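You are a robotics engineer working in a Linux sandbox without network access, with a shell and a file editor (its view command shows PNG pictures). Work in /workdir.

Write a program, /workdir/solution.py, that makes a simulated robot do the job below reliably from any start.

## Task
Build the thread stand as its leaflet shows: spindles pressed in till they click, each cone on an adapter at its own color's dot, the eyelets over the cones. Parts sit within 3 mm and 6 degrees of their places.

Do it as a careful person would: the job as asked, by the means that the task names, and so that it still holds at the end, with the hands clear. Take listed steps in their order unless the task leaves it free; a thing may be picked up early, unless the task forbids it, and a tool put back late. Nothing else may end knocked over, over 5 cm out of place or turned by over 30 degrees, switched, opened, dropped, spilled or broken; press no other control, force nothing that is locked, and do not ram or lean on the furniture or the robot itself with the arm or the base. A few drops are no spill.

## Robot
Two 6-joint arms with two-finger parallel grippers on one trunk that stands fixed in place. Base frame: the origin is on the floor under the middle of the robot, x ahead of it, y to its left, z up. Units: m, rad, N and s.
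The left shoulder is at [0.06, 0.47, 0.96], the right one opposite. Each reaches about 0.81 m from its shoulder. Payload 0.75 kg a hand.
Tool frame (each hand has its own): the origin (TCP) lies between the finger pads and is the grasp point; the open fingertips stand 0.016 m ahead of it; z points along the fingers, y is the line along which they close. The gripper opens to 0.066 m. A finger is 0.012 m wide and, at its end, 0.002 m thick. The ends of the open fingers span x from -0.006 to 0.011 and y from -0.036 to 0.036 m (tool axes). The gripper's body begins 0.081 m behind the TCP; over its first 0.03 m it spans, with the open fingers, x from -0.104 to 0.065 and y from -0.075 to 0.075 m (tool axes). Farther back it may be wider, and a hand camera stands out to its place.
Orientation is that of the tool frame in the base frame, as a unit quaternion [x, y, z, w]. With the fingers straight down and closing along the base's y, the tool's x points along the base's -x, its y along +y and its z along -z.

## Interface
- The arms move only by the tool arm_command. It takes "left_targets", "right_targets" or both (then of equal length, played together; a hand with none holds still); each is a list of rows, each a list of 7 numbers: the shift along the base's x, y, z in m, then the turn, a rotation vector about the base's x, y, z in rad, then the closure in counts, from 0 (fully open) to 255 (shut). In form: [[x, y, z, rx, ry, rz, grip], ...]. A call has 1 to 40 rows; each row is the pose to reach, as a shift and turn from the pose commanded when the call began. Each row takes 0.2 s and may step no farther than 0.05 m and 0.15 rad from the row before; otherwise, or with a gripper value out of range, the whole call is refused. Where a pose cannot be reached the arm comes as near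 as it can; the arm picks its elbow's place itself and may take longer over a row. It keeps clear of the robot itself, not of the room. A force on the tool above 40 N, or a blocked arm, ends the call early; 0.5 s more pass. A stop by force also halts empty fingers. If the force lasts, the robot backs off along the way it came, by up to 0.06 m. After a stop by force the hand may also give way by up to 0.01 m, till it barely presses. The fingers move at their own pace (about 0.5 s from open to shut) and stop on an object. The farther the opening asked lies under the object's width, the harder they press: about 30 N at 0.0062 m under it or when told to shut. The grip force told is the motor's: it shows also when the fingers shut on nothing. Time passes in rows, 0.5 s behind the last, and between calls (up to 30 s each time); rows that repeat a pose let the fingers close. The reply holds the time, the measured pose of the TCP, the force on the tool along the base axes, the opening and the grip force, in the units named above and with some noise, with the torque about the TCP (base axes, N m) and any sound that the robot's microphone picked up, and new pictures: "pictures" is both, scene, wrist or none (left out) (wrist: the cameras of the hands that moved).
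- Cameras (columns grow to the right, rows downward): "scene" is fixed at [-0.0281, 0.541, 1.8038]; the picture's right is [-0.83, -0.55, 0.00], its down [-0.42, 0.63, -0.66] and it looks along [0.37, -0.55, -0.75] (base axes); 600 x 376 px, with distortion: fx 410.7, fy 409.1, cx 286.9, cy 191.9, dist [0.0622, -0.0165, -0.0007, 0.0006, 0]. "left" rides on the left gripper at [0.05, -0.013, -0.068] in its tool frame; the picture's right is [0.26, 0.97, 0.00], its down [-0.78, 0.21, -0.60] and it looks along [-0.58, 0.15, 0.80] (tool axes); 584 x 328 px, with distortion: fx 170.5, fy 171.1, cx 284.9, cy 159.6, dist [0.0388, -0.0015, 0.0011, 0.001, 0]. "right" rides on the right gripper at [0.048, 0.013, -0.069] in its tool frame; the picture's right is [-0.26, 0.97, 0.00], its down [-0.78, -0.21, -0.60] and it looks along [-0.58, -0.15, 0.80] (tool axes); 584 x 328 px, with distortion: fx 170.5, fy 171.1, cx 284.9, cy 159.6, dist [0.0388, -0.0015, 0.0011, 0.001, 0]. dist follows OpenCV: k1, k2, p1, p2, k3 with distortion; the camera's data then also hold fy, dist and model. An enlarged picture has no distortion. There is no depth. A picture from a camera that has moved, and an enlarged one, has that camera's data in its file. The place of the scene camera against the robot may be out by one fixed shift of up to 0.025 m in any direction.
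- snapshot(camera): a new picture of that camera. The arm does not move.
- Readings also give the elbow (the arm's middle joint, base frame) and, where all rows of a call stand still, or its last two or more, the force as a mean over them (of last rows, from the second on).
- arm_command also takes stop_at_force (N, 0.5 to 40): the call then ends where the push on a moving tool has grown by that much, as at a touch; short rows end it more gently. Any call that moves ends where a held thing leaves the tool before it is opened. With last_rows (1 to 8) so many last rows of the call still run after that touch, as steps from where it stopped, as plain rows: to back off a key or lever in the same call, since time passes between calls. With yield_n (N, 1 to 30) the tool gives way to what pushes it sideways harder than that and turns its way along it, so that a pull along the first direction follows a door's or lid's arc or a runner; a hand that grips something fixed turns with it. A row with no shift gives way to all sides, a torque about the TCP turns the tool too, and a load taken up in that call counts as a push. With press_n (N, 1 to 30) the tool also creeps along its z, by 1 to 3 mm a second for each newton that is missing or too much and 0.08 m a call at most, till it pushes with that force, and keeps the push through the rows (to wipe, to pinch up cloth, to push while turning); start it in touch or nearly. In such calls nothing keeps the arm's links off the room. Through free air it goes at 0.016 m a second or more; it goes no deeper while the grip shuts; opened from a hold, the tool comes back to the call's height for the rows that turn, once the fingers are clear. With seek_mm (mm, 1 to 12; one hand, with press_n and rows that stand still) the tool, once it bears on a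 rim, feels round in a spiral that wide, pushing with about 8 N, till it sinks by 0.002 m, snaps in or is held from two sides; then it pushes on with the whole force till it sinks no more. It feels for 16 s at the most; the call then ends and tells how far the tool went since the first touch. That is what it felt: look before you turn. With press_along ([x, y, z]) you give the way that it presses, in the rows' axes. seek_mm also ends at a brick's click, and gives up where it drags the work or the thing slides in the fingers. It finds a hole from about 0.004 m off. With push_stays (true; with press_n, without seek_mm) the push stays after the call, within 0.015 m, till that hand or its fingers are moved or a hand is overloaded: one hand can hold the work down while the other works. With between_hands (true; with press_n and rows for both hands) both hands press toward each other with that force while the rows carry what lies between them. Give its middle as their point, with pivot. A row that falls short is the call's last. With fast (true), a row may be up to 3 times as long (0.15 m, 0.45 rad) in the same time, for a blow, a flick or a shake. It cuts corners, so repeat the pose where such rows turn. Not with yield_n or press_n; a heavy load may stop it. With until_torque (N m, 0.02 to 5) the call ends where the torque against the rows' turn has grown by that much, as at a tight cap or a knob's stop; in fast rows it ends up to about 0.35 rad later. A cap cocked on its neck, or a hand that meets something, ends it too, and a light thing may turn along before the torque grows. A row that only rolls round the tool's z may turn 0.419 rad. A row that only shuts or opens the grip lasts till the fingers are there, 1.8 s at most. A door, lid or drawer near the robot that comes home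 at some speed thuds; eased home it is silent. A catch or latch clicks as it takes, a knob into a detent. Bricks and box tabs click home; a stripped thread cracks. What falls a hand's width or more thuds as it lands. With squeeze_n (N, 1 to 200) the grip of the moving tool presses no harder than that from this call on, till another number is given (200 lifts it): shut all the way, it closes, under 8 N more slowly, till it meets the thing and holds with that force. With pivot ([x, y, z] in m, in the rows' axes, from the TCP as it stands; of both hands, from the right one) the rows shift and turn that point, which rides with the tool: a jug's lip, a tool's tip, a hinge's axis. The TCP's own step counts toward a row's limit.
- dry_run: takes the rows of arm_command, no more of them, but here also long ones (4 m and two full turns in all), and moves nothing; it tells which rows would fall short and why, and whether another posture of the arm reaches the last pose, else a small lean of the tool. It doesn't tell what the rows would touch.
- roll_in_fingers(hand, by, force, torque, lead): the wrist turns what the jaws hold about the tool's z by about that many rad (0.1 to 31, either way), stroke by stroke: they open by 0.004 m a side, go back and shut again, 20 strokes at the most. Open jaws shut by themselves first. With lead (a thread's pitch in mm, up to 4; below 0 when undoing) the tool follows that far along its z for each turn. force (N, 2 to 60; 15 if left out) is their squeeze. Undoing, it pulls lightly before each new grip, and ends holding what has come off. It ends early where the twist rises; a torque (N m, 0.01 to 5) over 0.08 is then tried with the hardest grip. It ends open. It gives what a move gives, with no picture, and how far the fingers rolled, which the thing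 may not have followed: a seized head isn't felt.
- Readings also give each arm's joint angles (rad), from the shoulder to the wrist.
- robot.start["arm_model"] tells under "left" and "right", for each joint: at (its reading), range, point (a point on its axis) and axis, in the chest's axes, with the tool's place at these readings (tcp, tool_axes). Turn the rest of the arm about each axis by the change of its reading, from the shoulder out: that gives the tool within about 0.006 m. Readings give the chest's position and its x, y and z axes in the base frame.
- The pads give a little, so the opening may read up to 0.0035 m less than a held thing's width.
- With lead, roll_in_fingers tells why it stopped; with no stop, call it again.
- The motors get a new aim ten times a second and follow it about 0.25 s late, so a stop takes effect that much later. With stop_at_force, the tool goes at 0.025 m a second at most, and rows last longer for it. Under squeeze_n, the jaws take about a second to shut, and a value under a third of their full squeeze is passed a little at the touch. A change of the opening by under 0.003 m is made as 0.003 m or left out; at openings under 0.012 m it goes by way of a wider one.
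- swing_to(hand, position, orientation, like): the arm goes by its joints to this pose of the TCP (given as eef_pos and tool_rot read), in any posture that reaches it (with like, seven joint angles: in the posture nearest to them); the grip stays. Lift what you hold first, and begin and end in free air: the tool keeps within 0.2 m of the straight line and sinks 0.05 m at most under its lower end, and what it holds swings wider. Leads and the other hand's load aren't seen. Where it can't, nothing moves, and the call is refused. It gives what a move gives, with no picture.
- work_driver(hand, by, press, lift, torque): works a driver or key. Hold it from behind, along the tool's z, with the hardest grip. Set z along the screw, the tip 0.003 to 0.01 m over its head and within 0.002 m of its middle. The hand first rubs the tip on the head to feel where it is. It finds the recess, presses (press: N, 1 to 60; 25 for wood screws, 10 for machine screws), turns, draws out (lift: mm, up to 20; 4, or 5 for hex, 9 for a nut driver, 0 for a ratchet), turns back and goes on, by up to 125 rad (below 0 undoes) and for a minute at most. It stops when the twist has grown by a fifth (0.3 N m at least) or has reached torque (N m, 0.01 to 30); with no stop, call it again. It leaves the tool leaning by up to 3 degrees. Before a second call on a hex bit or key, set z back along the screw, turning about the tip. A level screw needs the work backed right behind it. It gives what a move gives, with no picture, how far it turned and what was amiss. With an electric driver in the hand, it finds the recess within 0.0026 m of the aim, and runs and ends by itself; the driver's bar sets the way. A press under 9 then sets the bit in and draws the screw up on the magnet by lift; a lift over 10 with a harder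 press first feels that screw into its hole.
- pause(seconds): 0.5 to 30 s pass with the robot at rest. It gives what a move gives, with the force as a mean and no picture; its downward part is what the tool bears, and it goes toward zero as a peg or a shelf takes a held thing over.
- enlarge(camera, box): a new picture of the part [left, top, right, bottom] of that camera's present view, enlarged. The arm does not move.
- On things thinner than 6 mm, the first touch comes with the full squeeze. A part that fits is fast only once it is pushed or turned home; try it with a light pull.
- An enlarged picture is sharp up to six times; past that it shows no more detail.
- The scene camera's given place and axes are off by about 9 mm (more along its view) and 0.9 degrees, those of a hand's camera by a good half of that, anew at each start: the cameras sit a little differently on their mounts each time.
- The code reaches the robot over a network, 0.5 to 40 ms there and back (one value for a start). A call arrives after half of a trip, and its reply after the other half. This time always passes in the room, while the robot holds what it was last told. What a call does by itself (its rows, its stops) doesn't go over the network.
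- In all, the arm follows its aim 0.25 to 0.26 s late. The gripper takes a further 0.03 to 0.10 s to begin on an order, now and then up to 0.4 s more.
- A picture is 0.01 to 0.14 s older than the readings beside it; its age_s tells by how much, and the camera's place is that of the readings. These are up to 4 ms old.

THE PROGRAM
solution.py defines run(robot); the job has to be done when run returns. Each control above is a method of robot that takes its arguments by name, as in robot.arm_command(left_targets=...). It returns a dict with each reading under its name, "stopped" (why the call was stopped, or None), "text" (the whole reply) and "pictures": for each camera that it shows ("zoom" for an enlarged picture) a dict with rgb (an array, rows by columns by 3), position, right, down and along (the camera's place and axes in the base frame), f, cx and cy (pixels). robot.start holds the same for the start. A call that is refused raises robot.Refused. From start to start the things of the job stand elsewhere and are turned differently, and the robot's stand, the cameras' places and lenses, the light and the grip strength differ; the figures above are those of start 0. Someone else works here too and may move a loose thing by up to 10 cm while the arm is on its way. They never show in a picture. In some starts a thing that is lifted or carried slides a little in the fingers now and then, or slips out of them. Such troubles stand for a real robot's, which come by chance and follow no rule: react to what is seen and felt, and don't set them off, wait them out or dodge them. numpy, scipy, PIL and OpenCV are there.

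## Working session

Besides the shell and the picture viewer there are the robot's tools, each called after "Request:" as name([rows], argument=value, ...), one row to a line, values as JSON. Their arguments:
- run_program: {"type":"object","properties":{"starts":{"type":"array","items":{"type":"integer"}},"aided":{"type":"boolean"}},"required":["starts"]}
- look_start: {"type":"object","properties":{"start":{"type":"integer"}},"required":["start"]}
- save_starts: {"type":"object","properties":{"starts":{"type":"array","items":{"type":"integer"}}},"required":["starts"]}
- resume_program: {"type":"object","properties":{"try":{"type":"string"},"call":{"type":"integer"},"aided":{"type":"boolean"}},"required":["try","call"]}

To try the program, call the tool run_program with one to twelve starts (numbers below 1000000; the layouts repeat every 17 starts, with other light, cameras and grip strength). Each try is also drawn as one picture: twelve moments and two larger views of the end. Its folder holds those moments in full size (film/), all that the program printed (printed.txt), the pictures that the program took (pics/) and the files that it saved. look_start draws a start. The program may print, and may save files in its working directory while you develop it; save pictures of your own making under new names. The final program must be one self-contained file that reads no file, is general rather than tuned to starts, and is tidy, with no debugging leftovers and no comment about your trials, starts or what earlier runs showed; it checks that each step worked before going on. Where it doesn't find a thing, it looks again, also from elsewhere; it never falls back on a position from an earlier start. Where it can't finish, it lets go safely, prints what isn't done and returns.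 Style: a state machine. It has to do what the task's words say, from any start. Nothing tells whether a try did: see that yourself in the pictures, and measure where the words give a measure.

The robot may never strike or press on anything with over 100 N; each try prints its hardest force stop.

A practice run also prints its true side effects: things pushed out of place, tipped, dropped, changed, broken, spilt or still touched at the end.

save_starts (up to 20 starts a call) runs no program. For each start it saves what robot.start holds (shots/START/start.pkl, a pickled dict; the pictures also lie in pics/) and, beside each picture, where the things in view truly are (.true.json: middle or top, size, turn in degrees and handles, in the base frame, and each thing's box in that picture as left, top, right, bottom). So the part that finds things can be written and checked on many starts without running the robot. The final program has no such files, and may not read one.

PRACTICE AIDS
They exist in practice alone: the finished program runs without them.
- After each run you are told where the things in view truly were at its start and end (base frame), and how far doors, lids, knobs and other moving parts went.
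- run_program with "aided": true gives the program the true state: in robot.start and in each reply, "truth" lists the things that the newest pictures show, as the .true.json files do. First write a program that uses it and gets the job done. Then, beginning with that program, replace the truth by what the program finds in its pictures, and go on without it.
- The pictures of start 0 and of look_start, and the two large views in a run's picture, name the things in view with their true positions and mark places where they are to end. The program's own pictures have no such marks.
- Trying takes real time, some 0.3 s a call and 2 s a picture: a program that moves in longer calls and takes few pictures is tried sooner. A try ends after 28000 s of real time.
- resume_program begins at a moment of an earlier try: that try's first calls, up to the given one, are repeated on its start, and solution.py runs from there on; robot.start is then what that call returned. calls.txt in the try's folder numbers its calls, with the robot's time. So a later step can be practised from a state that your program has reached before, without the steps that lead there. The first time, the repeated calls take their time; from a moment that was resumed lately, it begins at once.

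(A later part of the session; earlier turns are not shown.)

```bash
cd /workdir/dev; sed -n 1,300p job.py
```

```text
from plan import *
from enum import Enum, auto

# ---------------------------------------------------------------- the job

MOST_SETBACKS = 9
MOST_PECKS = 8
SHOVES = (0.0, 5 * MM, 10 * MM)
SEAT_TOLERANCE = np.array([2.5 * MM, 5 * DEG])
LOOKOUTS = {"left": (0.25, 0.05), "right": (-0.48, -0.3, -0.14)}
REST_POSTURES = {"left": [tucked(0.9), tucked(1.5), np.array([1.5, 0.3, 1.2, 0.0, 1.9, 0.0])],
                 "right": [tucked(0.0), tucked(0.3), tucked(0.6)]}


class State(Enum):
    CALIBRATE = auto()
    SURVEY = auto()
    NEXT_STEP = auto()
    PICK = auto()
    MAKE_ROOM = auto()
    HAND_OVER = auto()
    LINE_UP = auto()
    PRESS_HOME = auto()
    CHECK_SEAT = auto()
    RECOVER = auto()
    SET_DOWN = auto()
    FINISH = auto()
    END = auto()


class Setback(Exception):
    """A move did not do what it was meant to."""


@dataclass(eq=False)
class Step:
    """One part to fit, and onto which earlier step's part (else the base)."""
    name: str
    host: "Step"
    seat: np.ndarray  # its pose on the host
    lead: float  # how far it slides on
    funnel: float  # how far off its line it is still guided on
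    play: float  # how much it can tilt once it is home
    pushes: tuple  # the forces to try, in turn
    skirt: float = 0.0  # how far it comes down over its host before it is guided
    part: Thing = None

    @property
    def clicks(self):
        return self.name == "spindle"

    @property
    def true_seat(self):
        """Its pose on the base, with nothing askew."""
        return self.host.true_seat @ self.seat if self.host else self.seat

    def place(self, base):
        """Where its part is to end."""
        host = self.host
        return (base.pose if not host else host.part.pose if host.part else host.place(base)) @ self.seat


def leaflet_steps(colours):
    flange, shank = shift(z=FLANGE), SPINDLE_TOP - FLANGE
    spindles = [Step("spindle", None, shift(*hole), PEG, 1.2 * MM, 0.2 * DEG, (10, 15, 20, 24, 28, 31))
                for hole in HOLES]
    adapters = [Step("adapter", spindle, flange, shank, 2.3 * MM, DEG, (4, 8, 12)) for spindle in spindles]
    cones = [Step(colour + " cone", spindle, flange, ADAPTER_TOP, 2.9 * MM, DEG, (4, 8), shank - ADAPTER_TOP)
             for colour, spindle in zip(colours, spindles)]
    mast = Step("mast", None, shift(*SOCKET_FLOOR), SOCKET_DEPTH, 1.9 * MM, 0.7 * DEG, (6, 12, 18, 24))
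    bar = Step("bar", mast, shift(z=MAST_SHOULDER), MAST_TOP - MAST_SHOULDER, 1.5 * MM, DEG, (5, 10, 16, 22))
    return spindles + adapters + cones + [mast, bar]


class Builder:
    """The state machine; each state is the method of that name, and returns the next state."""

    def __init__(self, robot):
        self.bench, self.state, self.setbacks = Bench(robot), State.CALIBRATE, 0
        self.steps, self.step, self.part, self.twist = [], None, None, np.eye(4)

    def advance(self):
        try:
            self.state = getattr(self, self.state.name.lower())()
        except Exception as setback:  # A refused call or a failed computation is a setback like any other.
            print(f"{self.state.name.lower()}: {setback}")
            self.setbacks += 1
            self.state = State.RECOVER if self.setbacks < MOST_SETBACKS + 4 else State.END

    # ---- states

    def calibrate(self):
        for arm in self.bench.arms:
            self.bench.calibrate_hand(arm)
            arm.travel([arm.posture, self.rest_posture(arm)])
        return State.SURVEY

    def survey(self):
        bench = self.bench
        for camera, picture in self.views():
            bench.study(camera, picture)
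            if bench.one("base") and not self.steps:
                colours = bench.dot_colours(camera, picture)
                self.steps = leaflet_steps(colours) if colours else []
        if not (bench.one("base") and self.steps):
            raise Setback("the base and its dots are not to be seen")
        return self.onward()

    def next_step(self):
        self.step, self.part, self.setbacks = self.due, None, 0
        for arm in self.bench.arms:
            arm.clicked = False
        return State.PICK if self.step else State.FINISH

    def pick(self):
        choice = self.best_pick()
        if not choice:
            return State.MAKE_ROOM
        self.part, arm, grip = choice
        self.park(self.bench.other(arm))
        self.take_hold(arm, grip)
        self.glide(arm, shift(z=LIFT) @ arm.pose)
        self.bench.give = 0.0
        self.check_hold(arm)
        return self.onward()

    def make_room(self):
        """Turn to a tall part of a later step that stands in the way, to lay it aside; else shove a small thing."""
        bench, wanted = self.bench, self.bench.loose(self.due.name)
        hindrances = [(step, thing) for step in self.steps if step.name != self.due.name
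                      for thing in bench.loose(step.name) if thing.middle[2] > TABLE + 0.03
                      and any(np.linalg.norm(thing.middle - part.middle) < 0.2 for part in wanted)]
        for give in SHOVES if self.step is self.due else ():
            bench.give = give
            if give and self.best_pick():
                return State.PICK
            for step, thing in hindrances:
                if self.best_pick(thing):
                    self.step = step
                    return State.PICK
        self.step, bench.give = self.due, 0.0
        raise Setback(f"no {self.step.name} is within sight and reach")

    def hand_over(self):
        giver, taker = self.holder, self.bench.other(self.holder)
        option = self.plan(self.part).passing(giver, giver.grip)
        if not option.choice:
            return State.SET_DOWN
        meeting, grip = option.choice
        self.park(taker)
        self.go(giver, meeting @ giver.grip.pose)
        self.check_hold(giver)
        self.take_hold(taker, grip)
        self.let_go(giver)
        self.park(giver)
        self.check_hold(taker)
        return self.onward()

    def line_up(self):
        """Bring the part over its seat, and dab it down from just above until it goes on."""
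        bench, arm, step = self.bench, self.holder, self.step
        self.twist = inv(self.target) @ self.plan(self.part).seating(arm.grip).choice
        self.go(arm, self.tool_over_seat(step.lead + step.skirt + HOVER))
        self.check_hold(arm)
        bench.review(arm.camera, arm.camera.take(), [bench.one("base")])
        if not bench.one("base"):
            raise Setback("the base is not where it was")
        self.sight(bench.overview)
        self.sight(arm.camera)
        if step.skirt:
            self.glide(arm, self.tool_over_seat(step.lead + step.skirt + HOVER / 2))
            self.glide(arm, self.tool_over_seat(step.lead + HOVER), free=False)
        arm.clicked = False
        for peck in range(MOST_PECKS):
            aside = (rot(EZ * 2.4 * peck) @ EX)[:2] * 0.3 * step.funnel * peck ** 0.75
            self.poise(arm, aside)
            if self.dab(arm, aside):
                return State.PRESS_HOME
        raise Setback(f"the {step.name} does not go on")

    def press_home(self):
        """Slide the part on and push it home, harder and harder unless it slides in the fingers."""
        arm, step, give = self.fitter, self.step, 3 * MM
        if not arm.load:
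            low_grip = step.clicks and self.plan(self.part).pressing().choice
            self.take_hold(arm, low_grip or arm.grip)
            self.check_hold(arm)
            if not self.is_on:
                self.glide(arm, shift(z=HOVER) @ arm.pose)
                return State.LINE_UP
            give = 12 * MM if low_grip else give
        lowest = arm.pose[2, 3] - max(self.height, 0) - give
        for _ in range(6):
            if arm.clicked or self.height < MM or not self.sink(arm, min(self.height, HOVER)):
                break
        for force in () if arm.clicked else step.pushes:
            posture = joints_for(arm.side, self.tool_over_seat(self.height))
            if not arm.push(posture, self.target[:3, 3], -EZ * force) or arm.clicked or arm.pose[2, 3] < lowest:
                break
            if self.look(arm) and (self.height < 1.7 * MM and not step.clicks or self.off_line() > 4 * MM):
                break
        arm.relax()
        if not (arm.clicked or self.is_on):
            raise Setback(f"the {step.name} does not go on")
        if step.name == "bar":
            self.straighten(arm)
        self.leave_on_seat()
        self.let_go(arm)
        return State.CHECK_SEAT

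    def check_seat(self):
        part, step = self.part, self.step
        part.quality = 0.0
        for camera in self.inspections():
            self.sight(camera)
            if part.quality and self.height_doubt < 0.8 * MM and self.is_home:
                break
        if not part.quality or self.height < -2 * SEAT_TOLERANCE[0]:
            part.put(step.seat @ self.twist, spread(MM, DEG), self.host)
            self.bench.miss(part)
            raise Setback(f"the {step.name} is not to be seen on its seat")
        if not self.is_home:
            raise Setback(f"the {step.name} is not home")
        part.put(step.seat, spread((0.3 * MM, 0.3 * MM, 0.2 * MM), step.play), self.host)
        step.part = part
        return State.NEXT_STEP

    def recover(self):
        bench = self.bench
        if self.holder and self.holder.width < EMPTY:
            self.holder.load = None
            if bench.one("base") and self.off_line() < 8 * MM:
                self.leave_on_seat()
                self.come_clear(self.fitter)
                return State.CHECK_SEAT
            self.give_up_for_lost()
        for arm in sorted(bench.arms, key=lambda arm: arm is self.holder):
            self.come_clear(arm)
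        if self.setbacks >= MOST_SETBACKS:
            return State.SET_DOWN if self.holder else State.FINISH
        if self.holder:
            bench.study(bench.overview, bench.panorama())
            fit_to_go_on = self.setbacks % 2 and bench.one("base") and self.sight_load(self.holder)
            return self.onward() if fit_to_go_on else State.SET_DOWN
        return State.SURVEY if self.setbacks > 1 or not self.step or bench.mislaid() else self.onward()

    def set_down(self):
        """Lay the part on the table, to be picked up afresh."""
        arm, part = self.holder, self.part
        self.park(self.bench.other(arm))
        place = self.plan(part).laying(arm, self.bench.loose(self.due.name)).choice
        if place is None:
            raise Setback(f"there is no room to lay the {part.kind.name} down")
        self.go(arm, shift(z=LIFT) @ place @ inv(part.local))
        if arm.width < EMPTY:
            raise Setback(f"the {part.kind.name} has slipped out of the hand")
        self.sight_load(arm)
        self.glide(arm, shift(z=-MM) @ place @ inv(part.local), 0.006, free=False)
        part.put(place, part.kind.doubt(place, 5 * MM))
        self.let_go(arm)
        self.bench.study(arm.camera, arm.camera.take())
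        self.step, self.part, self.setbacks = self.due, None, self.setbacks + 1
        return State.PICK if self.setbacks < MOST_SETBACKS else State.FINISH

    def finish(self):
        for arm in self.bench.arms:
            self.park(arm)
        return State.END

    # ---- where the part is, and where it is to go

    @property
    def holder(self):
        return next((arm for arm in self.bench.arms if arm.load), None)

    @property
    def due(self):
        return next((step for step in self.steps if not step.part), None)

    @property
    def host(self):
        return self.step.host.part if self.step.host else self.bench.one("base")

    @property
    def target(self):
        return self.step.place(self.bench.one("base"))

    @property
    def fitter(self):
        return nearest_arm(self.bench, self.target)

    @property
    def height(self):
        return (inv(self.target) @ self.part.pose)[2, 3]

    @property
    def height_doubt(self):
        return self.bench.belief.relation(self.part, self.host)[1][2, 2] ** 0.5

    @property
```

```bash
cd /workdir/dev; sed -n 300,570p job.py
```

```text
    @property
    def is_on(self):
        """Whether the part has slid on too far to be merely standing on the rim."""
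        return self.step.lead - self.height > min(self.step.lead / 4.5, 6 * MM) and self.off_line() < 4 * MM

    @property
    def is_home(self):
        """Whether the part sits in its place; a click that isn't heard is only trusted after further presses."""
        miss = gap(self.part.local, self.step.seat @ self.twist)
        miss[2] = max(miss[2], -miss[2] / 2)
        caught = not self.step.clicks or self.fitter.clicked or self.setbacks > 1 and self.height < 0.6 * MM
        plumb = self.step.name != "bar" or self.setbacks > 1 or self.lean > -1.5 * MM
        return caught and plumb and (np.linalg.norm(miss.reshape(2, 3), axis=1) < SEAT_TOLERANCE).all()

    @property
    def lean(self):
        """How far the part is behind its true place on the base."""
        return (inv(self.bench.one("base").pose @ self.step.true_seat) @ self.part.pose)[0, 3]

    def off_line(self, aside=(0, 0)):
        """How far sideways the end that goes on first is off its line."""
        tip = EZ * -PEG if self.step.clicks else np.zeros(3)
        return np.linalg.norm(apply(inv(self.target) @ self.part.pose, tip)[:2] - aside)

    def tool_over_seat(self, height, aside=(0, 0)):
        return self.target @ shift(*aside, height) @ self.twist @ inv(self.part.local)

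    def plan(self, part, *but):
        return Plan(self.bench, part, self.target, self.step.lead + self.step.skirt, *but)

    def best_pick(self, *but):
        """The part, arm and grip to go on with; a part that has dropped onto the base may cover a seat, and is first."""
        loose, base, option = self.bench.loose(self.step.name), self.bench.one("base"), NO_OPTION
        dropped = [part for part in loose if between(*base.solid, *part.solid, 4 * MM) < 4 * MM]
        for parts in (dropped, [part for part in loose if part not in dropped]):
            for part in () if option.choice else parts:
                option = self.plan(part, *but).picking(option, aside=self.step is not self.due)
        return option.choice

    def onward(self):
        """The state that takes the job on from where the part is now."""
        if not self.step:
            return State.NEXT_STEP
        if self.part and self.part.parent and self.part.misses and not self.holder:
            self.give_up_for_lost()
        if not (self.part and self.part.parent):
            return State.PICK
        if not self.holder:
            return State.CHECK_SEAT if self.is_home else State.PRESS_HOME
        if self.step is not self.due:
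            return State.SET_DOWN
        if self.holder is not self.fitter:
            return State.HAND_OVER
        return State.SET_DOWN if self.plan(self.part).seating(self.holder.grip).choice is None else State.LINE_UP

    def leave_on_seat(self):
        """Once it is let go, the part stays as high as it is or slides down."""
        half = np.clip(self.height, 0, self.step.lead) / 2
        unsure = half + min(2 * self.height_doubt, 2 * MM) + (2 if self.step.clicks else 0.6) * MM
        doubt = spread((0.4 * MM, 0.4 * MM, unsure), 2 * DEG)
        self.part.put(self.step.seat @ self.twist @ shift(z=half), doubt, self.host)
        self.allow_for_touch()

    def allow_for_touch(self):
        """A touch may have shifted the base, and tilted the host within its play."""
        self.bench.one("base").loosen(spread((0.4 * MM, 0.4 * MM, 0), (0, 0, 0.2 * DEG)))
        if self.step.host:
            self.host.loosen(spread(0, self.step.host.play))

    def give_up_for_lost(self):
        self.bench.things = [thing for thing in self.bench.things if thing is not self.part]
        self.part = None

    # ---- moves

    def go(self, arm, goal):
        """Travel to a tool pose or a posture, round whatever is in the way."""
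        goal = joints_for(arm.side, goal) if goal.ndim == 2 else goal
        way = route(self.bench, arm, goal) if np.isfinite(strain(goal)) else None
        if way is None:
            raise Setback(f"there is no free way for the {arm.side} hand")
        if not arm.travel(way):
            raise Setback(f"the {arm.side} hand was stopped on its way")

    def glide(self, arm, goal, step=0.012, free=True):
        if not arm.glide(goal, step, free):
            raise Setback(f"the {arm.side} hand was stopped")

    def poise(self, arm, aside):
        """Bring the part to just over its seat, or a little aside of that, stroke by stroke."""
        held_up = 0
        for leeway in np.array([0.4, 0.5, 0.55, 0.65, 0.8, 1.0]) * self.step.funnel:
            goal = self.tool_over_seat(self.step.lead + 3 * MM, aside)
            arrived = np.linalg.norm(gap(goal, arm.pose)[:3]) < 2 * HOVER and arm.come_down(goal)
            held_up = held_up + 1 if arm.pose[2, 3] - goal[2, 3] > 4 * MM else 0
            if not arrived or held_up > 2:
                raise Setback(f"the {self.step.name} cannot be brought over its seat")
            if not self.look(arm):
                raise Setback(f"the {self.step.name} is not in the hand as it was")
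            if self.off_line(aside) < leeway:
                return

    def dab(self, arm, aside):
        """Lower the part until it goes on, or is held up and slides off its line; tells whether it is on."""
        step = self.step
        for depth in np.array([5, 6, 6, 6]) * MM:
            went_down = self.sink(arm, depth)
            self.allow_for_touch()
            if arm.clicked or self.look(arm) and self.is_on:
                return True
            if not went_down and min(self.off_line(), self.off_line(aside)) > step.funnel + 0.3 * MM:
                return False
        return step.clicks and self.height < step.lead - MM

    def straighten(self, arm):
        """The mast has play in its socket and, under the bar, stays tipped forward if left so; draw it upright."""
        for back in np.array([1, 2.2, 3.4]) * MM:
            upright = self.bench.one("base").pose @ self.step.true_seat @ shift(x=back, z=-MM)
            self.glide(arm, upright @ inv(self.part.local), free=False)
            self.allow_for_touch()
            self.sight(self.bench.overview)
            if self.lean > -0.5 * MM:
                return

    def sink(self, arm, depth):
        """Aim the hand that much lower; tells whether it went, or was held up."""
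        level = arm.pose[2, 3]
        if not arm.sink(depth):
            raise Setback(f"the {arm.side} hand was stopped")
        return level - arm.pose[2, 3] > 0.45 * depth

    def rest_posture(self, arm):
        """The posture at rest that hides least of the table from the fixed camera."""
        table = np.array([(x, y, TABLE) for x in np.arange(0.3, 0.7, 0.04) for y in np.arange(-0.68, 0.42, 0.04)])
        eye = self.bench.overview.pose[:3, 3]
        return min(REST_POSTURES[arm.side], key=lambda q: hidden_by(arm.body(q), eye, table, 0.005).sum() // 4)

    def park(self, arm):
        rest = self.rest_posture(arm)
        if sweep(arm.posture, rest) > 0.05:
            self.go(arm, rest)

    def come_clear(self, arm):
        """Lift the load off whatever it is close to, or draw the empty hand back from it."""
        if not arm.load and arm.closure == SHUT and arm.width > EMPTY:
            arm.open_to(arm.width + 0.012)
        for _ in range(4):
            goal = shift(z=0.025) @ arm.pose if arm.load else arm.pose @ shift(z=-0.025)
            crowded = space_for(self.bench, arm).crowding(laden(arm, arm.posture), ON_THE_WAY) > 0.5
            if crowded and np.isfinite(strain(joints_for(arm.side, goal))):
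                arm.glide(goal, free=False)

    def take_hold(self, arm, grip):
        bench, part, camera = self.bench, self.part, arm.camera
        self.go(arm, part.pose @ grip.pose @ shift(z=-STAND_OFF))
        arm.open_to(grip.opening)
        picture = camera.take()
        landmarks = [thing for thing in bench.things if thing is not part and thing.kind.roughness < MM]
        bench.review(camera, picture, landmarks)
        nudges = [self.holder.slip_doubt(4) if self.holder else spread(2 * MM, 8 * DEG) if part.parent
                  else part.kind.doubt(part.pose, 5 * MM) + spread(0, DEG)]
        if not bench.track(camera, picture, part, nudges):
            if not self.holder:
                bench.miss(part)
                bench.look_for(camera, picture, bench.mislaid())
            raise Setback(f"the {part.kind.name} is not where it was")
        bench.look_for(camera, picture, bench.mislaid())
        space, stages = space_for(bench, arm, part), backing(arm.side, part.pose @ grip.pose, grip.opening)
        if any(space.crowding(parts, AT_WORK * (0, 1)) >= 1 for parts in stages):
            raise Setback(f"there is no room to grip the {part.kind.name}")
        self.glide(arm, part.pose @ grip.pose @ shift(z=-0.024))
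        if not bench.track(camera, camera.take(part.corners), part, nudges):
            raise Setback(f"the {part.kind.name} is not where it was")
        for _ in range(3):
            self.glide(arm, part.pose @ grip.pose, 0.006)
            if np.linalg.norm(gap(arm.pose, part.pose @ grip.pose)[:3]) < 2 * MM:
                break
        held = inv(arm.pose) @ part.pose
        arm.open_to(0)
        if not max(grip.width - 4.5 * MM, EMPTY) < arm.width < grip.width + 2 * MM:
            raise Setback(f"the fingers closed to {arm.width / MM:.1f} mm")
        held[:3, 3] -= EY * apply(held @ grip.pose, (PAD_MIDDLE, 0, 0.006))[1]
        part.put(held, spread(0, 0), arm)
        arm.load, arm.grip = part, grip
        part.loosen(arm.slip_doubt())

    def let_go(self, arm):
        arm.load = None
        arm.open_to(arm.grip.opening)
        self.glide(arm, arm.pose @ shift(z=-STAND_OFF))

    # ---- looks

    def views(self):
        """Pictures of the whole table from the fixed camera, then of its parts from the hands; elsewhere each time."""
        bench = self.bench
        for arm in bench.arms:
            self.park(arm)
        yield bench.overview, bench.panorama()
        stray = rot(EZ * 2.4 * self.setbacks) @ EX * 0.06 * bool(self.setbacks)
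        for arm in bench.arms:
            arm.open_to(OPEN)
            for y in LOOKOUTS[arm.side]:
                point = np.array([bench.front + 0.11, y, TABLE]) + stray
                if self.look_from_above(arm, point):
                    yield arm.camera, arm.camera.take(box_corners(point - (0.11, 0.17, 0), point + (0.17, 0.17, 0)))
                    if not bench.complete():
                        yield arm.camera, arm.camera.take()
            self.park(arm)

    def inspections(self):
        """The cameras to look at the seat with, each as soon as it is in place."""
        arm = self.fitter
        yield arm.camera
        yield self.bench.overview
        if self.look_from_above(arm, self.part.middle):
            yield arm.camera
        self.park(arm)
        yield self.bench.overview

    def look_from_above(self, arm, point):
        posture = lookout(space_for(self.bench, arm), arm, point)
        if posture is not None:
            self.go(arm, posture)
        return posture is not None

    def sight_load(self, arm):
        """Measure how the load sits between the fingers, unless they hide it; tells whether all is well."""
        part, camera, slips = arm.load, arm.camera, [arm.slip_doubt(times) for times in (2, 4, 8)]
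        downhill = unit(-arm.pose[2, :3] * (1, 0, 1))
        slides = [np.r_[downhill * length * MM, 0, 0, 0] for length in (7, 14, 21, 29)]
        for points in (np.r_[part.corners, part.corners - EZ * 0.012], None):
            picture = camera.take(points)
            hidden = self.bench.in_view(camera, picture, part) < 0.1
            if self.bench.track(camera, picture, part, slips, slides):
                arm.grip = arm.grip._replace(pose=inv(part.local))
                return True
        return hidden

    def check_hold(self, arm):
        if arm.width < EMPTY or not self.sight_load(arm):
            raise Setback(f"the {self.part.kind.name} is not in the hand as it was")

    def look(self, arm):
        """Sight the seat from the hand, and from the fixed camera too if that leaves the part's height in doubt."""
        seen = self.sight(arm.camera)
        if seen and self.height_doubt > 0.9 * MM:
            self.sight(self.bench.overview)
        return seen

    def sight(self, camera):
        """Measure the part and what it goes on in one picture; tells whether the part was seen."""
        bench, mouth = self.bench, apply(self.target, EZ * self.step.lead)
        picture = camera.take(np.r_[self.part.corners, box_corners(mouth - (0.04, 0.05, 0), mouth + (0.04, 0.05, 0))])
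        for thing in dict.fromkeys((bench.one("base"), self.host)):
            if bench.in_view(camera, picture, thing) > 0.1:
                bench.measure(camera, picture, thing)
        slip = self.holder.slip_doubt(2) if self.holder else spread(MM, 1.5 * DEG)
        slips = [slip] if camera.arm or not self.part.kind.round else []
        return bench.in_view(camera, picture, self.part) > 0.1 and bench.track(camera, picture, self.part, slips)


def run(robot):
    builder = Builder(robot)
    while builder.state is not State.END:
        builder.advance()
    undone = [step.name for step in builder.steps if not step.part] if builder.steps else ["everything"]
    print("not fitted: " + ", ".join(undone) if undone else "the thread stand is built")
```

```bash
cd /workdir/dev; cat plan.py
```

```text
from bench import *

# ---------------------------------------------------------------- planning grips and ways

DOWN = np.diag([-1.0, 1.0, -1.0])
PAD_MIDDLE = 0.003
STAND_OFF = 0.055
HOVER = 0.015
LIFT = 0.04
ROLL = 0.17
PASS_COST, RELAY_COST = 3.0, 8.0
LIGHT = (SPOOL, THIMBLE, ADAPTER)
# The least room, and ample room, for the fingers, the rest of the hand, the forearm and a load.
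AT_WORK = np.array([(1.2, 7), (5, 20), (10, 25), (1, 5)]) * MM
ON_THE_WAY = np.array([(2, 25), (4, 30), (8, 30), (2, 25)]) * MM

# Where each shape may be gripped: the point and the width (mm), the jaws' turn (degrees), and how bad a place it is.
HOLDS = {SPINDLE: [((0, 0, z), 11, 0 * EZ, cost) for z, cost in ((17, 0.2), (25, 0), (33, 0.15), (42, 0.5), (52, 0.9))]
         + [((-16, 0, 2), 4, 90 * EX, 1)],
         ADAPTER: [((0, 0, 16), 22.5, 0 * EZ, 0), ((0, 0, 7), 24, 0 * EZ, 1), ((0, 0, 21), 21.5, 0 * EZ, 0.6)],
         CONE: [((0, 0, 57), 34.5, 0 * EZ, 0), ((0, 0, 25), 40, 0 * EZ, 1)],
         MAST: [((0, 0, z), width, spin * EZ, cost) for width, spin in ((24, 0), (8, 90))
                for z, cost in ((50, 0.3), (80, 0), (100, 0), (122, 0.1))]
         + [((x, 0, z), 24, 0 * EZ, cost) for x in (-4.5, 4.5) for z, cost in ((80, 2.5), (102, 2.8), (122, 3.2))],
         BAR: [(point, width, (spin + half) * EZ, cost) for half in (0, 180) for point, width, spin, cost in
               (((0, 0, 14), 32, 0, 0), ((0, 0, 10), 20, 90, 0.2), ((0, 66, 3), 10, 90, 4), ((0, -66, 3), 10, 90, 4))]}
Grip = namedtuple("Grip", "pose width opening cost")
Option = namedtuple("Option", "cost choice")
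NO_OPTION = Option(np.inf, None)


def between(a, A, b, B, enough):
    """The room between two placed shapes, if it is less than enough."""
    T, room = inv(A) @ B, enough
    for shape, points in ((a, apply(T, b.cloud)), (b, apply(inv(T), a.vertices))):
        near = ((points > shape.bounds[0] - enough) & (points < shape.bounds[1] + enough)).all(1)
        if near.any():
            room = min(room, shape.distance(points[near]).min())
    return room


def hand(side, T, width):
    return [(fingers(round(width, 3)), T), (PALM[side], T)]


class Space:
    """The free room among some solids, over the table and short of the wall."""

    def __init__(self, solids, floor=-np.inf, wall=-np.inf, give=0.0):
        self.solids, self.floor, self.wall = solids, floor, wall
        self.gives = [give * (shape in LIGHT) for shape, _ in solids]
        self.middles = np.array([apply(T, shape.ball[0]) for shape, T in solids])
        self.radii = np.array([shape.ball[1] for shape, _ in solids])

    def room(self, shape, T, enough):
        _, y, z = apply(T, shape.vertices).min(0)
        room = min(enough, z - self.floor, y - self.wall)
        apart = np.linalg.norm(self.middles - apply(T, shape.ball[0]), axis=1) - self.radii - shape.ball[1]
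        for k in np.argsort(apart):
            if room > max(apart[k], 0):
                room = between(shape, T, *self.solids[k], room - self.gives[k]) + self.gives[k]
        return room

    def crowding(self, parts, margins=AT_WORK):
        """0 where all of an arm's parts have ample room, 1 or more where one has too little."""
        worst = 0.0
        for (shape, T), (least, ample) in zip(parts, margins):
            if worst < 1:
                worst = max(worst, (ample - self.room(shape, T, ample)) / (ample - least))
        return worst

    def cost(self, stages):
        """The cost of the most crowded of several stages of a move."""
        worst = 0.0
        for parts in stages:
            worst = max(worst, self.crowding(parts))
            if worst >= 1:
                return np.inf
        return 4 * worst ** 2


def space_for(bench, arm, *but):
    return Space(bench.obstacles(arm.load, *but) + bench.other(arm).body(), TABLE, bench.wall, bench.give)


def nearest_arm(bench, T):
    return min(bench.arms, key=lambda arm: np.linalg.norm(SHOULDER[arm.side] - T[:3, 3]))


def limb(side, q, width):
    """Fingers, hand and forearm at a posture."""
    points, _, tool = chain(side, q)
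    return hand(side, tool, width) + [(LINK, along(points[3] - points[2], points[2]))]


def laden(arm, q):
    """Fingers, hand, forearm and load, if any, at a posture."""
    parts = limb(arm.side, q, arm.width)
    return parts + [(arm.load.kind.shape, parts[0][1] @ arm.load.local)] if arm.load else parts


def backing(side, T, width, distances=(0, 0.025, STAND_OFF)):
    """The stages of a hand that comes up to, or backs off from, the pose T."""
    return (limb(side, joints_for(side, T @ shift(z=-d)), width) for d in distances)


def ease(side, tools, lift=0.0):
    """The strain of working at these tool poses, backing off from them, and rising from them."""
    stages = [joints_for(side, T) for T in (tools, tools @ shift(z=-STAND_OFF), shift(z=lift) @ tools)]
    smooth = np.ptp(stages, axis=0).max(-1) < 1.2
    return np.where(smooth, np.mean([strain(q) for q in stages], axis=0), np.inf)


def brink(bench, T):
    """How likely a part carried there is to go over the table's front edge if it drops: 0 to 1."""
    return np.clip(1 - (T[..., 0, 3] - bench.front) / (0.05 + 0.5 * np.abs(T[..., 2, 3] - TABLE)), 0, 1)


def from_above(tools):
    """Which tool poses suit work on the table: pointing down, the jaws about level, and no part too low."""
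    clear = [(tools[..., 2, :3] @ shape.vertices.T).min(-1) + tools[..., 2, 3] > TABLE + least + 0.3 * MM
             for (shape, _), (least, _) in zip(hand("right", tools, 0.03), AT_WORK)]
    return (tools[..., 2, 2] < -0.55) & (np.abs(tools[..., 2, 1]) < 0.15) & clear[0] & clear[1]


def cheapest(estimates, settle, limit=300, best=NO_OPTION):
    """The best option that settle(*index) gives, trying the indices in the order of their low estimates."""
    for k in np.argsort(estimates, axis=None, kind="stable")[:limit]:
        if not estimates.flat[k] < best.cost - 0.15:
            break
        extra, choice = settle(*np.unravel_index(k, estimates.shape))
        if estimates.flat[k] + extra < best.cost:
            best = Option(estimates.flat[k] + extra, choice)
    return best


@lru_cache(maxsize=None)
def grips_on(shape, camera):
    """The tool poses in a shape's frame, leaning either way, in which the open hand has room round it."""
    grips, itself = [], Space([(shape, np.eye(4))])
    for point, width, spin, cost in HOLDS[shape]:
        for lean in np.arange(-165, 180, 15) * DEG:
            R = rot(spin * DEG) @ rot(-EY * lean) @ DOWN
            for depth, play, extra in ((4, 7, 0), (9, 7, 0.4), (9, 4, 1.2), (12, 5, 2.0)):
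                T = pose(R, np.array(point) * MM) @ shift(-PAD_MIDDLE, 0, -depth * MM)
                opening = (width + 2 * play) * MM
                crowding = itself.crowding(hand("right", T, opening), AT_WORK * (1, 0.55))
                if crowding < 1 and shape.distance((T @ camera.told_mount)[:3, 3]) > 0.025:
                    unseen = 2.5 * blur(camera, shape, T, width * MM) / MM
                    grips.append(Grip(T, width * MM, opening, cost + extra + 2 * crowding ** 2 + unseen))
    return grips


def blur(camera, shape, T, width):
    """How unsure the hand's camera leaves the sideways place of the foot of a shape that is gripped at T."""
    camera.view.pose = T @ camera.told_mount
    line = outline(camera.view, shape, np.eye(4), [(fingers(width), T)])
    J = leverage(camera.view, line, np.zeros(3))
    doubt = np.linalg.inv(J.T @ (J * line.weights[:, None]) + np.linalg.inv(spread(2 * MM, 4 * DEG)))
    return np.sqrt(doubt[0, 0] + doubt[1, 1])


class Plan:
    """How one part gets to its seat: in the grip it is picked with, by way of the other hand, or of the table."""

    # What handing over from each grip costs beyond the best case; it is much the same for any seat.
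    pass_costs = {}

    def __init__(self, bench, part, seat, lead, *but):
        self.bench, self.part, self.lead, kind = bench, part, lead, part.kind
        self.fitter = nearest_arm(bench, seat)
        self.space = Space(bench.obstacles(part, *but), TABLE, bench.wall, bench.give)
        self.seats, self.grips = seat @ kind.twins, grips_on(kind.shape, self.fitter.camera)
        self.poses = kind.twins @ np.array([grip.pose for grip in self.grips])[:, None]
        self.costs = np.array([grip.cost for grip in self.grips])
        self.seat_estimates = self.seat_ease(seat @ self.poses).min(1)
        self.least = (self.seat_estimates + self.costs).min()
        self.seat_cost = lru_cache(None)(lambda k: self.seating(self.grips[k]).cost)
        self.rests = kind.rests
        relays = [np.where(from_above(rest @ self.poses).any(1), 2 * n, np.inf) for n, rest in enumerate(self.rests)]
        self.relay_costs = self.least + RELAY_COST + np.min(relays, axis=0)

    def seat_ease(self, tools):
        """The strain of seating the part from these tool poses; they should point down and keep its foot in view."""
        eyes = tools @ self.fitter.camera.told_mount
        foot = np.einsum("...ji,...j->...i", eyes[..., :3, :3], self.seats[0, :3, 3] - EZ * 0.008 - eyes[..., :3, 3])
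        unseen = (np.abs(np.arctan2(foot[..., 1], foot[..., 2])) / DEG - 36).clip(0, 8) / 2
        return ease(self.fitter.side, tools, self.lead + HOVER) + 1.5 * (1 + tools[..., 2, 2]) + unseen

    def seating(self, grip):
        """The best way round to seat the part in this grip: its pose on the seat."""
        side, tools = self.fitter.side, self.seats @ grip.pose

        def settle(k):
            lifted = [limb(side, joints_for(side, shift(z=z) @ tools[k]), grip.width)
                      for z in (self.lead / 2, self.lead + HOVER)]
            return self.space.cost([*backing(side, tools[k], grip.opening), *lifted]), self.seats[k]
        return cheapest(self.seat_ease(tools), settle)

    def pressing(self):
        """The best grip on the seated part for a hard push: so low that sliding fingertips soon meet its flange."""
        side, tools = self.fitter.side, self.part.pose @ self.poses
        tips = self.poses[..., 2, :3] @ FINGERTIP + self.poses[..., 2, 3]
        estimates = ease(side, tools) + self.costs[:, None] + 300 * tips + 5 * (1 + tools[..., 2, 2])

        def settle(k, j):
            grip = self.grips[k]._replace(pose=self.poses[k, j])
            return self.space.cost(backing(side, tools[k, j], grip.opening)), grip
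        return cheapest(np.where(tools[..., 2, 2] < -0.6, estimates, np.inf), settle)

    def picking(self, best, aside=False):
        """The part, an arm and a grip to pick it up with, for its seat or to be laid aside, if that beats the best."""
        tools, arms = self.part.pose @ self.poses, self.bench.arms
        onward = np.array([self.relay_costs if aside else self.onward_estimates(arm) for arm in arms])
        estimates = np.array([ease(arm.side, tools, LIFT) for arm in arms]) + (self.costs + onward)[..., None]

        def settle(a, k, j):
            arm, grip = arms[a], self.grips[k]._replace(pose=self.poses[k, j])
            lifted = limb(arm.side, joints_for(arm.side, shift(z=LIFT) @ tools[k, j]), grip.width)
            cost = self.space.cost([*backing(arm.side, tools[k, j], grip.opening), lifted])
            if np.isfinite(cost) and not aside:
                cost += self.onward_cost(arm, k) - onward[a, k]
            return cost, (self.part, arm, grip)
        return cheapest(estimates, settle, 6000, best)

    def onward_estimates(self, arm):
        """Low estimates of what is still to do once the arm holds the part, for each grip."""
        return np.minimum(self.seat_estimates if arm is self.fitter else PASS_COST + self.least, self.relay_costs)

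    def onward_cost(self, arm, k):
        if arm is self.fitter:
            return min(self.seat_cost(k), self.relay_costs[k])
        key = self.part.kind, k
        if key not in self.pass_costs:
            self.pass_costs[key] = max(self.taking(arm, self.grips[k], self.hands_cost).cost - self.least, 0)
        return min(PASS_COST + self.least + self.pass_costs[key], self.relay_costs[k])

    def hands_cost(self, giver, held, grip):
        """How much the two hands crowd each other while one comes up and the other leaves."""
        cost, pairs = 0.0, ((giver, held, self.bench.other(giver), grip), (self.bench.other(giver), grip, giver, held))
        for holder, hold, mover, move in pairs:
            if np.isfinite(cost):
                space = Space(hand(holder.side, hold.pose, hold.width))
                cost += space.cost(hand(mover.side, move.pose @ shift(z=-d), move.opening) for d in (0, 0.03))
        return Option(cost, grip)

    def taking(self, giver, held, judge):
        """The best grip for the fitting hand to take the part over with, if that beats laying it down."""
        apart = np.linalg.norm(self.poses[..., :3, 3] - held.pose[:3, 3], axis=-1)
        facing = self.poses[..., :3, 2] @ held.pose[:3, 2]
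        estimates = (self.costs + self.seat_estimates)[:, None] + np.maximum(facing + 0.3, 0)
        estimates = np.where((facing < 0.35) & (apart > 0.016), estimates, np.inf)

        def settle(k, j):
            cost, choice = judge(giver, held, self.grips[k]._replace(pose=self.poses[k, j]))
            return cost + (self.seat_cost(k) - self.seat_estimates[k] if np.isfinite(cost) else 0), choice
        return cheapest(estimates, settle, 300, Option(self.least + RELAY_COST - PASS_COST, None))

    def passing(self, giver, held):
        """The part's pose where the hands meet, and the other hand's grip."""
        rng, taker = np.random.default_rng(0), self.bench.other(giver)
        meetings = np.tile(np.eye(4), (16000, 1, 1))
        meetings[:, :3, :3] = Rotation.random(len(meetings), rng).as_matrix()
        low = np.array([max(self.bench.front + 0.03, 0.38), -0.14, TABLE + 0.11])
        meetings[:, :3, 3] = low + rng.random((len(meetings), 3)) * (0.12, 0.28, 0.2)
        meetings = meetings @ inv(shift(*self.part.kind.shape.ball[0]))
        risks = 6 * (meetings[:, 2, 3] - low[2]) + 1.5 * brink(self.bench, meetings)
        giving = ease(giver.side, meetings @ held.pose) + risks
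        best = np.argsort(giving)[:3000]
        meetings, giving = meetings[best], giving[best]

        def judge(giver, held, grip):
            cost = self.hands_cost(giver, held, grip).cost
            if not np.isfinite(cost):
                return NO_OPTION

            def settle(k):
                stages = [*backing(giver.side, meetings[k] @ held.pose, held.opening, (0, STAND_OFF)),
                          *backing(taker.side, meetings[k] @ grip.pose, grip.opening, (0, STAND_OFF))]
                worst = max(self.space.crowding(parts, ON_THE_WAY * 1.5) for parts in stages)
                return 4 * worst ** 2 if worst < 1 else np.inf, (meetings[k], grip)
            meeting = cheapest(giving + ease(taker.side, meetings @ grip.pose), settle, 40)
            return Option(cost + meeting.cost - giving[0], meeting.choice)
        return self.taking(giver, held, judge)

    def laying(self, arm, shunned):
        """A pose in which the arm can lay the part on the table, clear of everything and easy to pick up again."""
        rng, bench, kind, best = np.random.default_rng(0), self.bench, self.part.kind, NO_OPTION
        low, high = (bench.front + 0.05, bench.wall + 0.12, 0, -np.pi), (bench.front + 0.3, 0.42, 0, np.pi)
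        spots, beside = np.array([flat(*spot) for spot in rng.uniform(low, high, (5000, 4))]), Space(self.space.solids)

        def settle(k):
            room = beside.room(kind.shape, places[k], 0.05)
            if room < 0.015 or apply(places[k], kind.shape.vertices)[:, 0].min() < bench.front + 0.03:
                return NO_OPTION
            picker, grip, _ = regrips[later[:, k].argmin()]
            stages = [*backing(arm.side, tools[k], arm.grip.opening),
                      *backing(picker.side, spots[k] @ grip.pose, grip.opening)]
            return 60 * (0.05 - room) + self.space.cost(stages), places[k]
        for poses, rest, cost in self.releases(arm):
            regrips = self.regrips(rest) if len(poses) and cost < best.cost else []
            if regrips:
                places = spots @ rng.choice(poses, len(spots))
                tools, middles = places @ arm.grip.pose, (places @ shift(*kind.shape.ball[0]))[:, :3, 3]
                later = np.array([ease(picker.side, spots @ grip.pose, LIFT) + cost for picker, grip, cost in regrips])
                rolls_off = (10 if upright(rest) else 50 + 5 * cost) * (bench.front + ROLL - middles[:, 0]).clip(0)
                hinders = sum(80 * (0.1 + kind.shape.ball[1] - np.linalg.norm(middles - thing.middle, axis=1)).clip(0)
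                              for thing in shunned if thing is not self.part)
                estimates = cost + ease(arm.side, tools, LIFT) + later.min(0) + kind.round * rolls_off + hinders
                best = cheapest(estimates, settle, 3000, best)
        return best

    def releases(self, arm):
        """The part's poses over the room's origin in which the arm can let it go, the rest it comes to, and a cost."""
        kind, grip = self.part.kind, arm.grip
        for rest in self.rests:
            poses = rest @ kind.twins
            yield poses[from_above(poses @ grip.pose)], rest, 0
        # Failing those, it is let go aslant with its lowest point on the table, and settles by itself.
        for lean in range(-30, 50, 15):
            tool = pose(rot(-EY * lean * DEG) @ DOWN)
            T = tool @ inv(grip.pose)
            parts = zip([*hand(arm.side, tool, grip.opening), (kind.shape, T)], (4 * MM, 9 * MM, MM))
            lowest = min(apply(S, shape.vertices)[:, 2].min() - margin for (shape, S), margin in parts)
            x, y, z = apply(T, kind.shape.ball[0])
            yield np.array([shift(-x, -y, TABLE - lowest) @ T]), self.rests[0], 30 + 300 * (z - lowest)

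    def regrips(self, rest):
        """For either arm, the few best grips on the part as it rests so: the arm, the grip and the cost to come."""
        tools, regrips = rest @ self.poses, []
        handy = from_above(tools)
        for arm in self.bench.arms:
            estimates = np.where(handy.any(1), self.costs + self.onward_estimates(arm), np.inf)
            for k in np.argsort(estimates)[:min(16, np.isfinite(estimates).sum())]:
                cost = self.costs[k] + self.onward_cost(arm, k) + 2 * (arm is not self.fitter)
                regrips.append((arm, self.grips[k]._replace(pose=tools[k, handy[k].argmax()]), cost))
        return regrips


def tucked(waist):
    return np.array([waist, -0.62, 1.75, 0.0, 1.85, 0.0])


def lookout(space, arm, point):
    """An easy posture from which the hand's camera looks down on a point, past the open fingers."""
    facing = np.arctan2(*(point - SHOULDER[arm.side])[1::-1])
    eye, gaze = arm.camera.local[:3, 3], unit((-0.3, 0, 1))
    views = [(pose(rot(EZ * facing * share) @ rot(-EY * lean * DEG) @ DOWN, point) @ shift(*-(eye + gaze * distance)),
              (lean / 40) ** 2 + 8 * abs(distance - 0.33))
             for share in (0.3, 0.65, 1) for lean in range(-30, 50, 10) for distance in (0.27, 0.33, 0.39)]
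    postures = joints_for(arm.side, np.array([T for T, _ in views]))

    def settle(k):
        crowding = space.crowding(limb(arm.side, postures[k], arm.width), ON_THE_WAY * 2)
        return 4 * crowding ** 2 if crowding < 1 else np.inf, postures[k]
    return cheapest(strain(postures) + [cost for _, cost in views], settle).choice


def route(bench, arm, goal, devious=False):
    """The postures to pass through on the best way to the goal, or None where every way is blocked."""
    def exits(q):
        T = tool_at(arm.side, q)
        near = [joints_for(arm.side, shift(z=up) @ T @ shift(z=-back))
                for back, up in ((0, 0.05), (0.05, 0), (0, 0.11), (0.05, 0.09))]
        near += list(q + np.eye(6)[[1, 0, 0, 4, 4]] * np.c_[[-0.2, -0.15, 0.15, -0.3, 0.3]] * devious)
        near = [[q]] + [[q, p] for p in near if np.isfinite(strain(p)) and 0 < np.abs(p - q).max() < 1]
        return near + [way + [way[-1] + share * (tucked(q[0]) - way[-1])] for way in near for share in (0.4, 1)]

    @lru_cache(maxsize=None)
    def leg_cost(a, b):
        count, total = int(sweep(a, b) / 0.02) + 1, 0.0
        for q in np.linspace(a, b, count + 1)[1:]:
            parts = laden(arm, q)
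            crowding = space.crowding(parts, ON_THE_WAY)
            if crowding > tightest:
                return np.inf
            total += (crowding ** 2 + (0.2 * brink(bench, parts[-1][1]) if arm.load else 0)) * sweep(a, b) / count
        return total

    def settle(k):
        cost = 0.0
        for a, b in zip(ways[k], ways[k][1:]):
            cost += 60 * leg_cost(tuple(a), tuple(b)) if np.isfinite(cost) else 0
        return cost, ways[k]

    space = space_for(bench, arm)
    tightest = max(1.0, *(space.crowding(laden(arm, q), ON_THE_WAY) + 0.02 for q in (arm.posture, goal)))
    ways = [out + back[::-1] for out in exits(arm.posture) for back in exits(goal)]
    lengths = np.array([sum(sweep(a, b) + 0.03 for a, b in zip(way, way[1:])) for way in ways])
    return cheapest(lengths, settle, len(ways)).choice or (None if devious else route(bench, arm, goal, True))


def sweep(a, b):
    """Roughly how far the hand travels between two postures."""
    return np.linalg.norm(np.subtract(a, b) * (0.5, 0.5, 0.4, 0.22, 0.22, 0.12))
```

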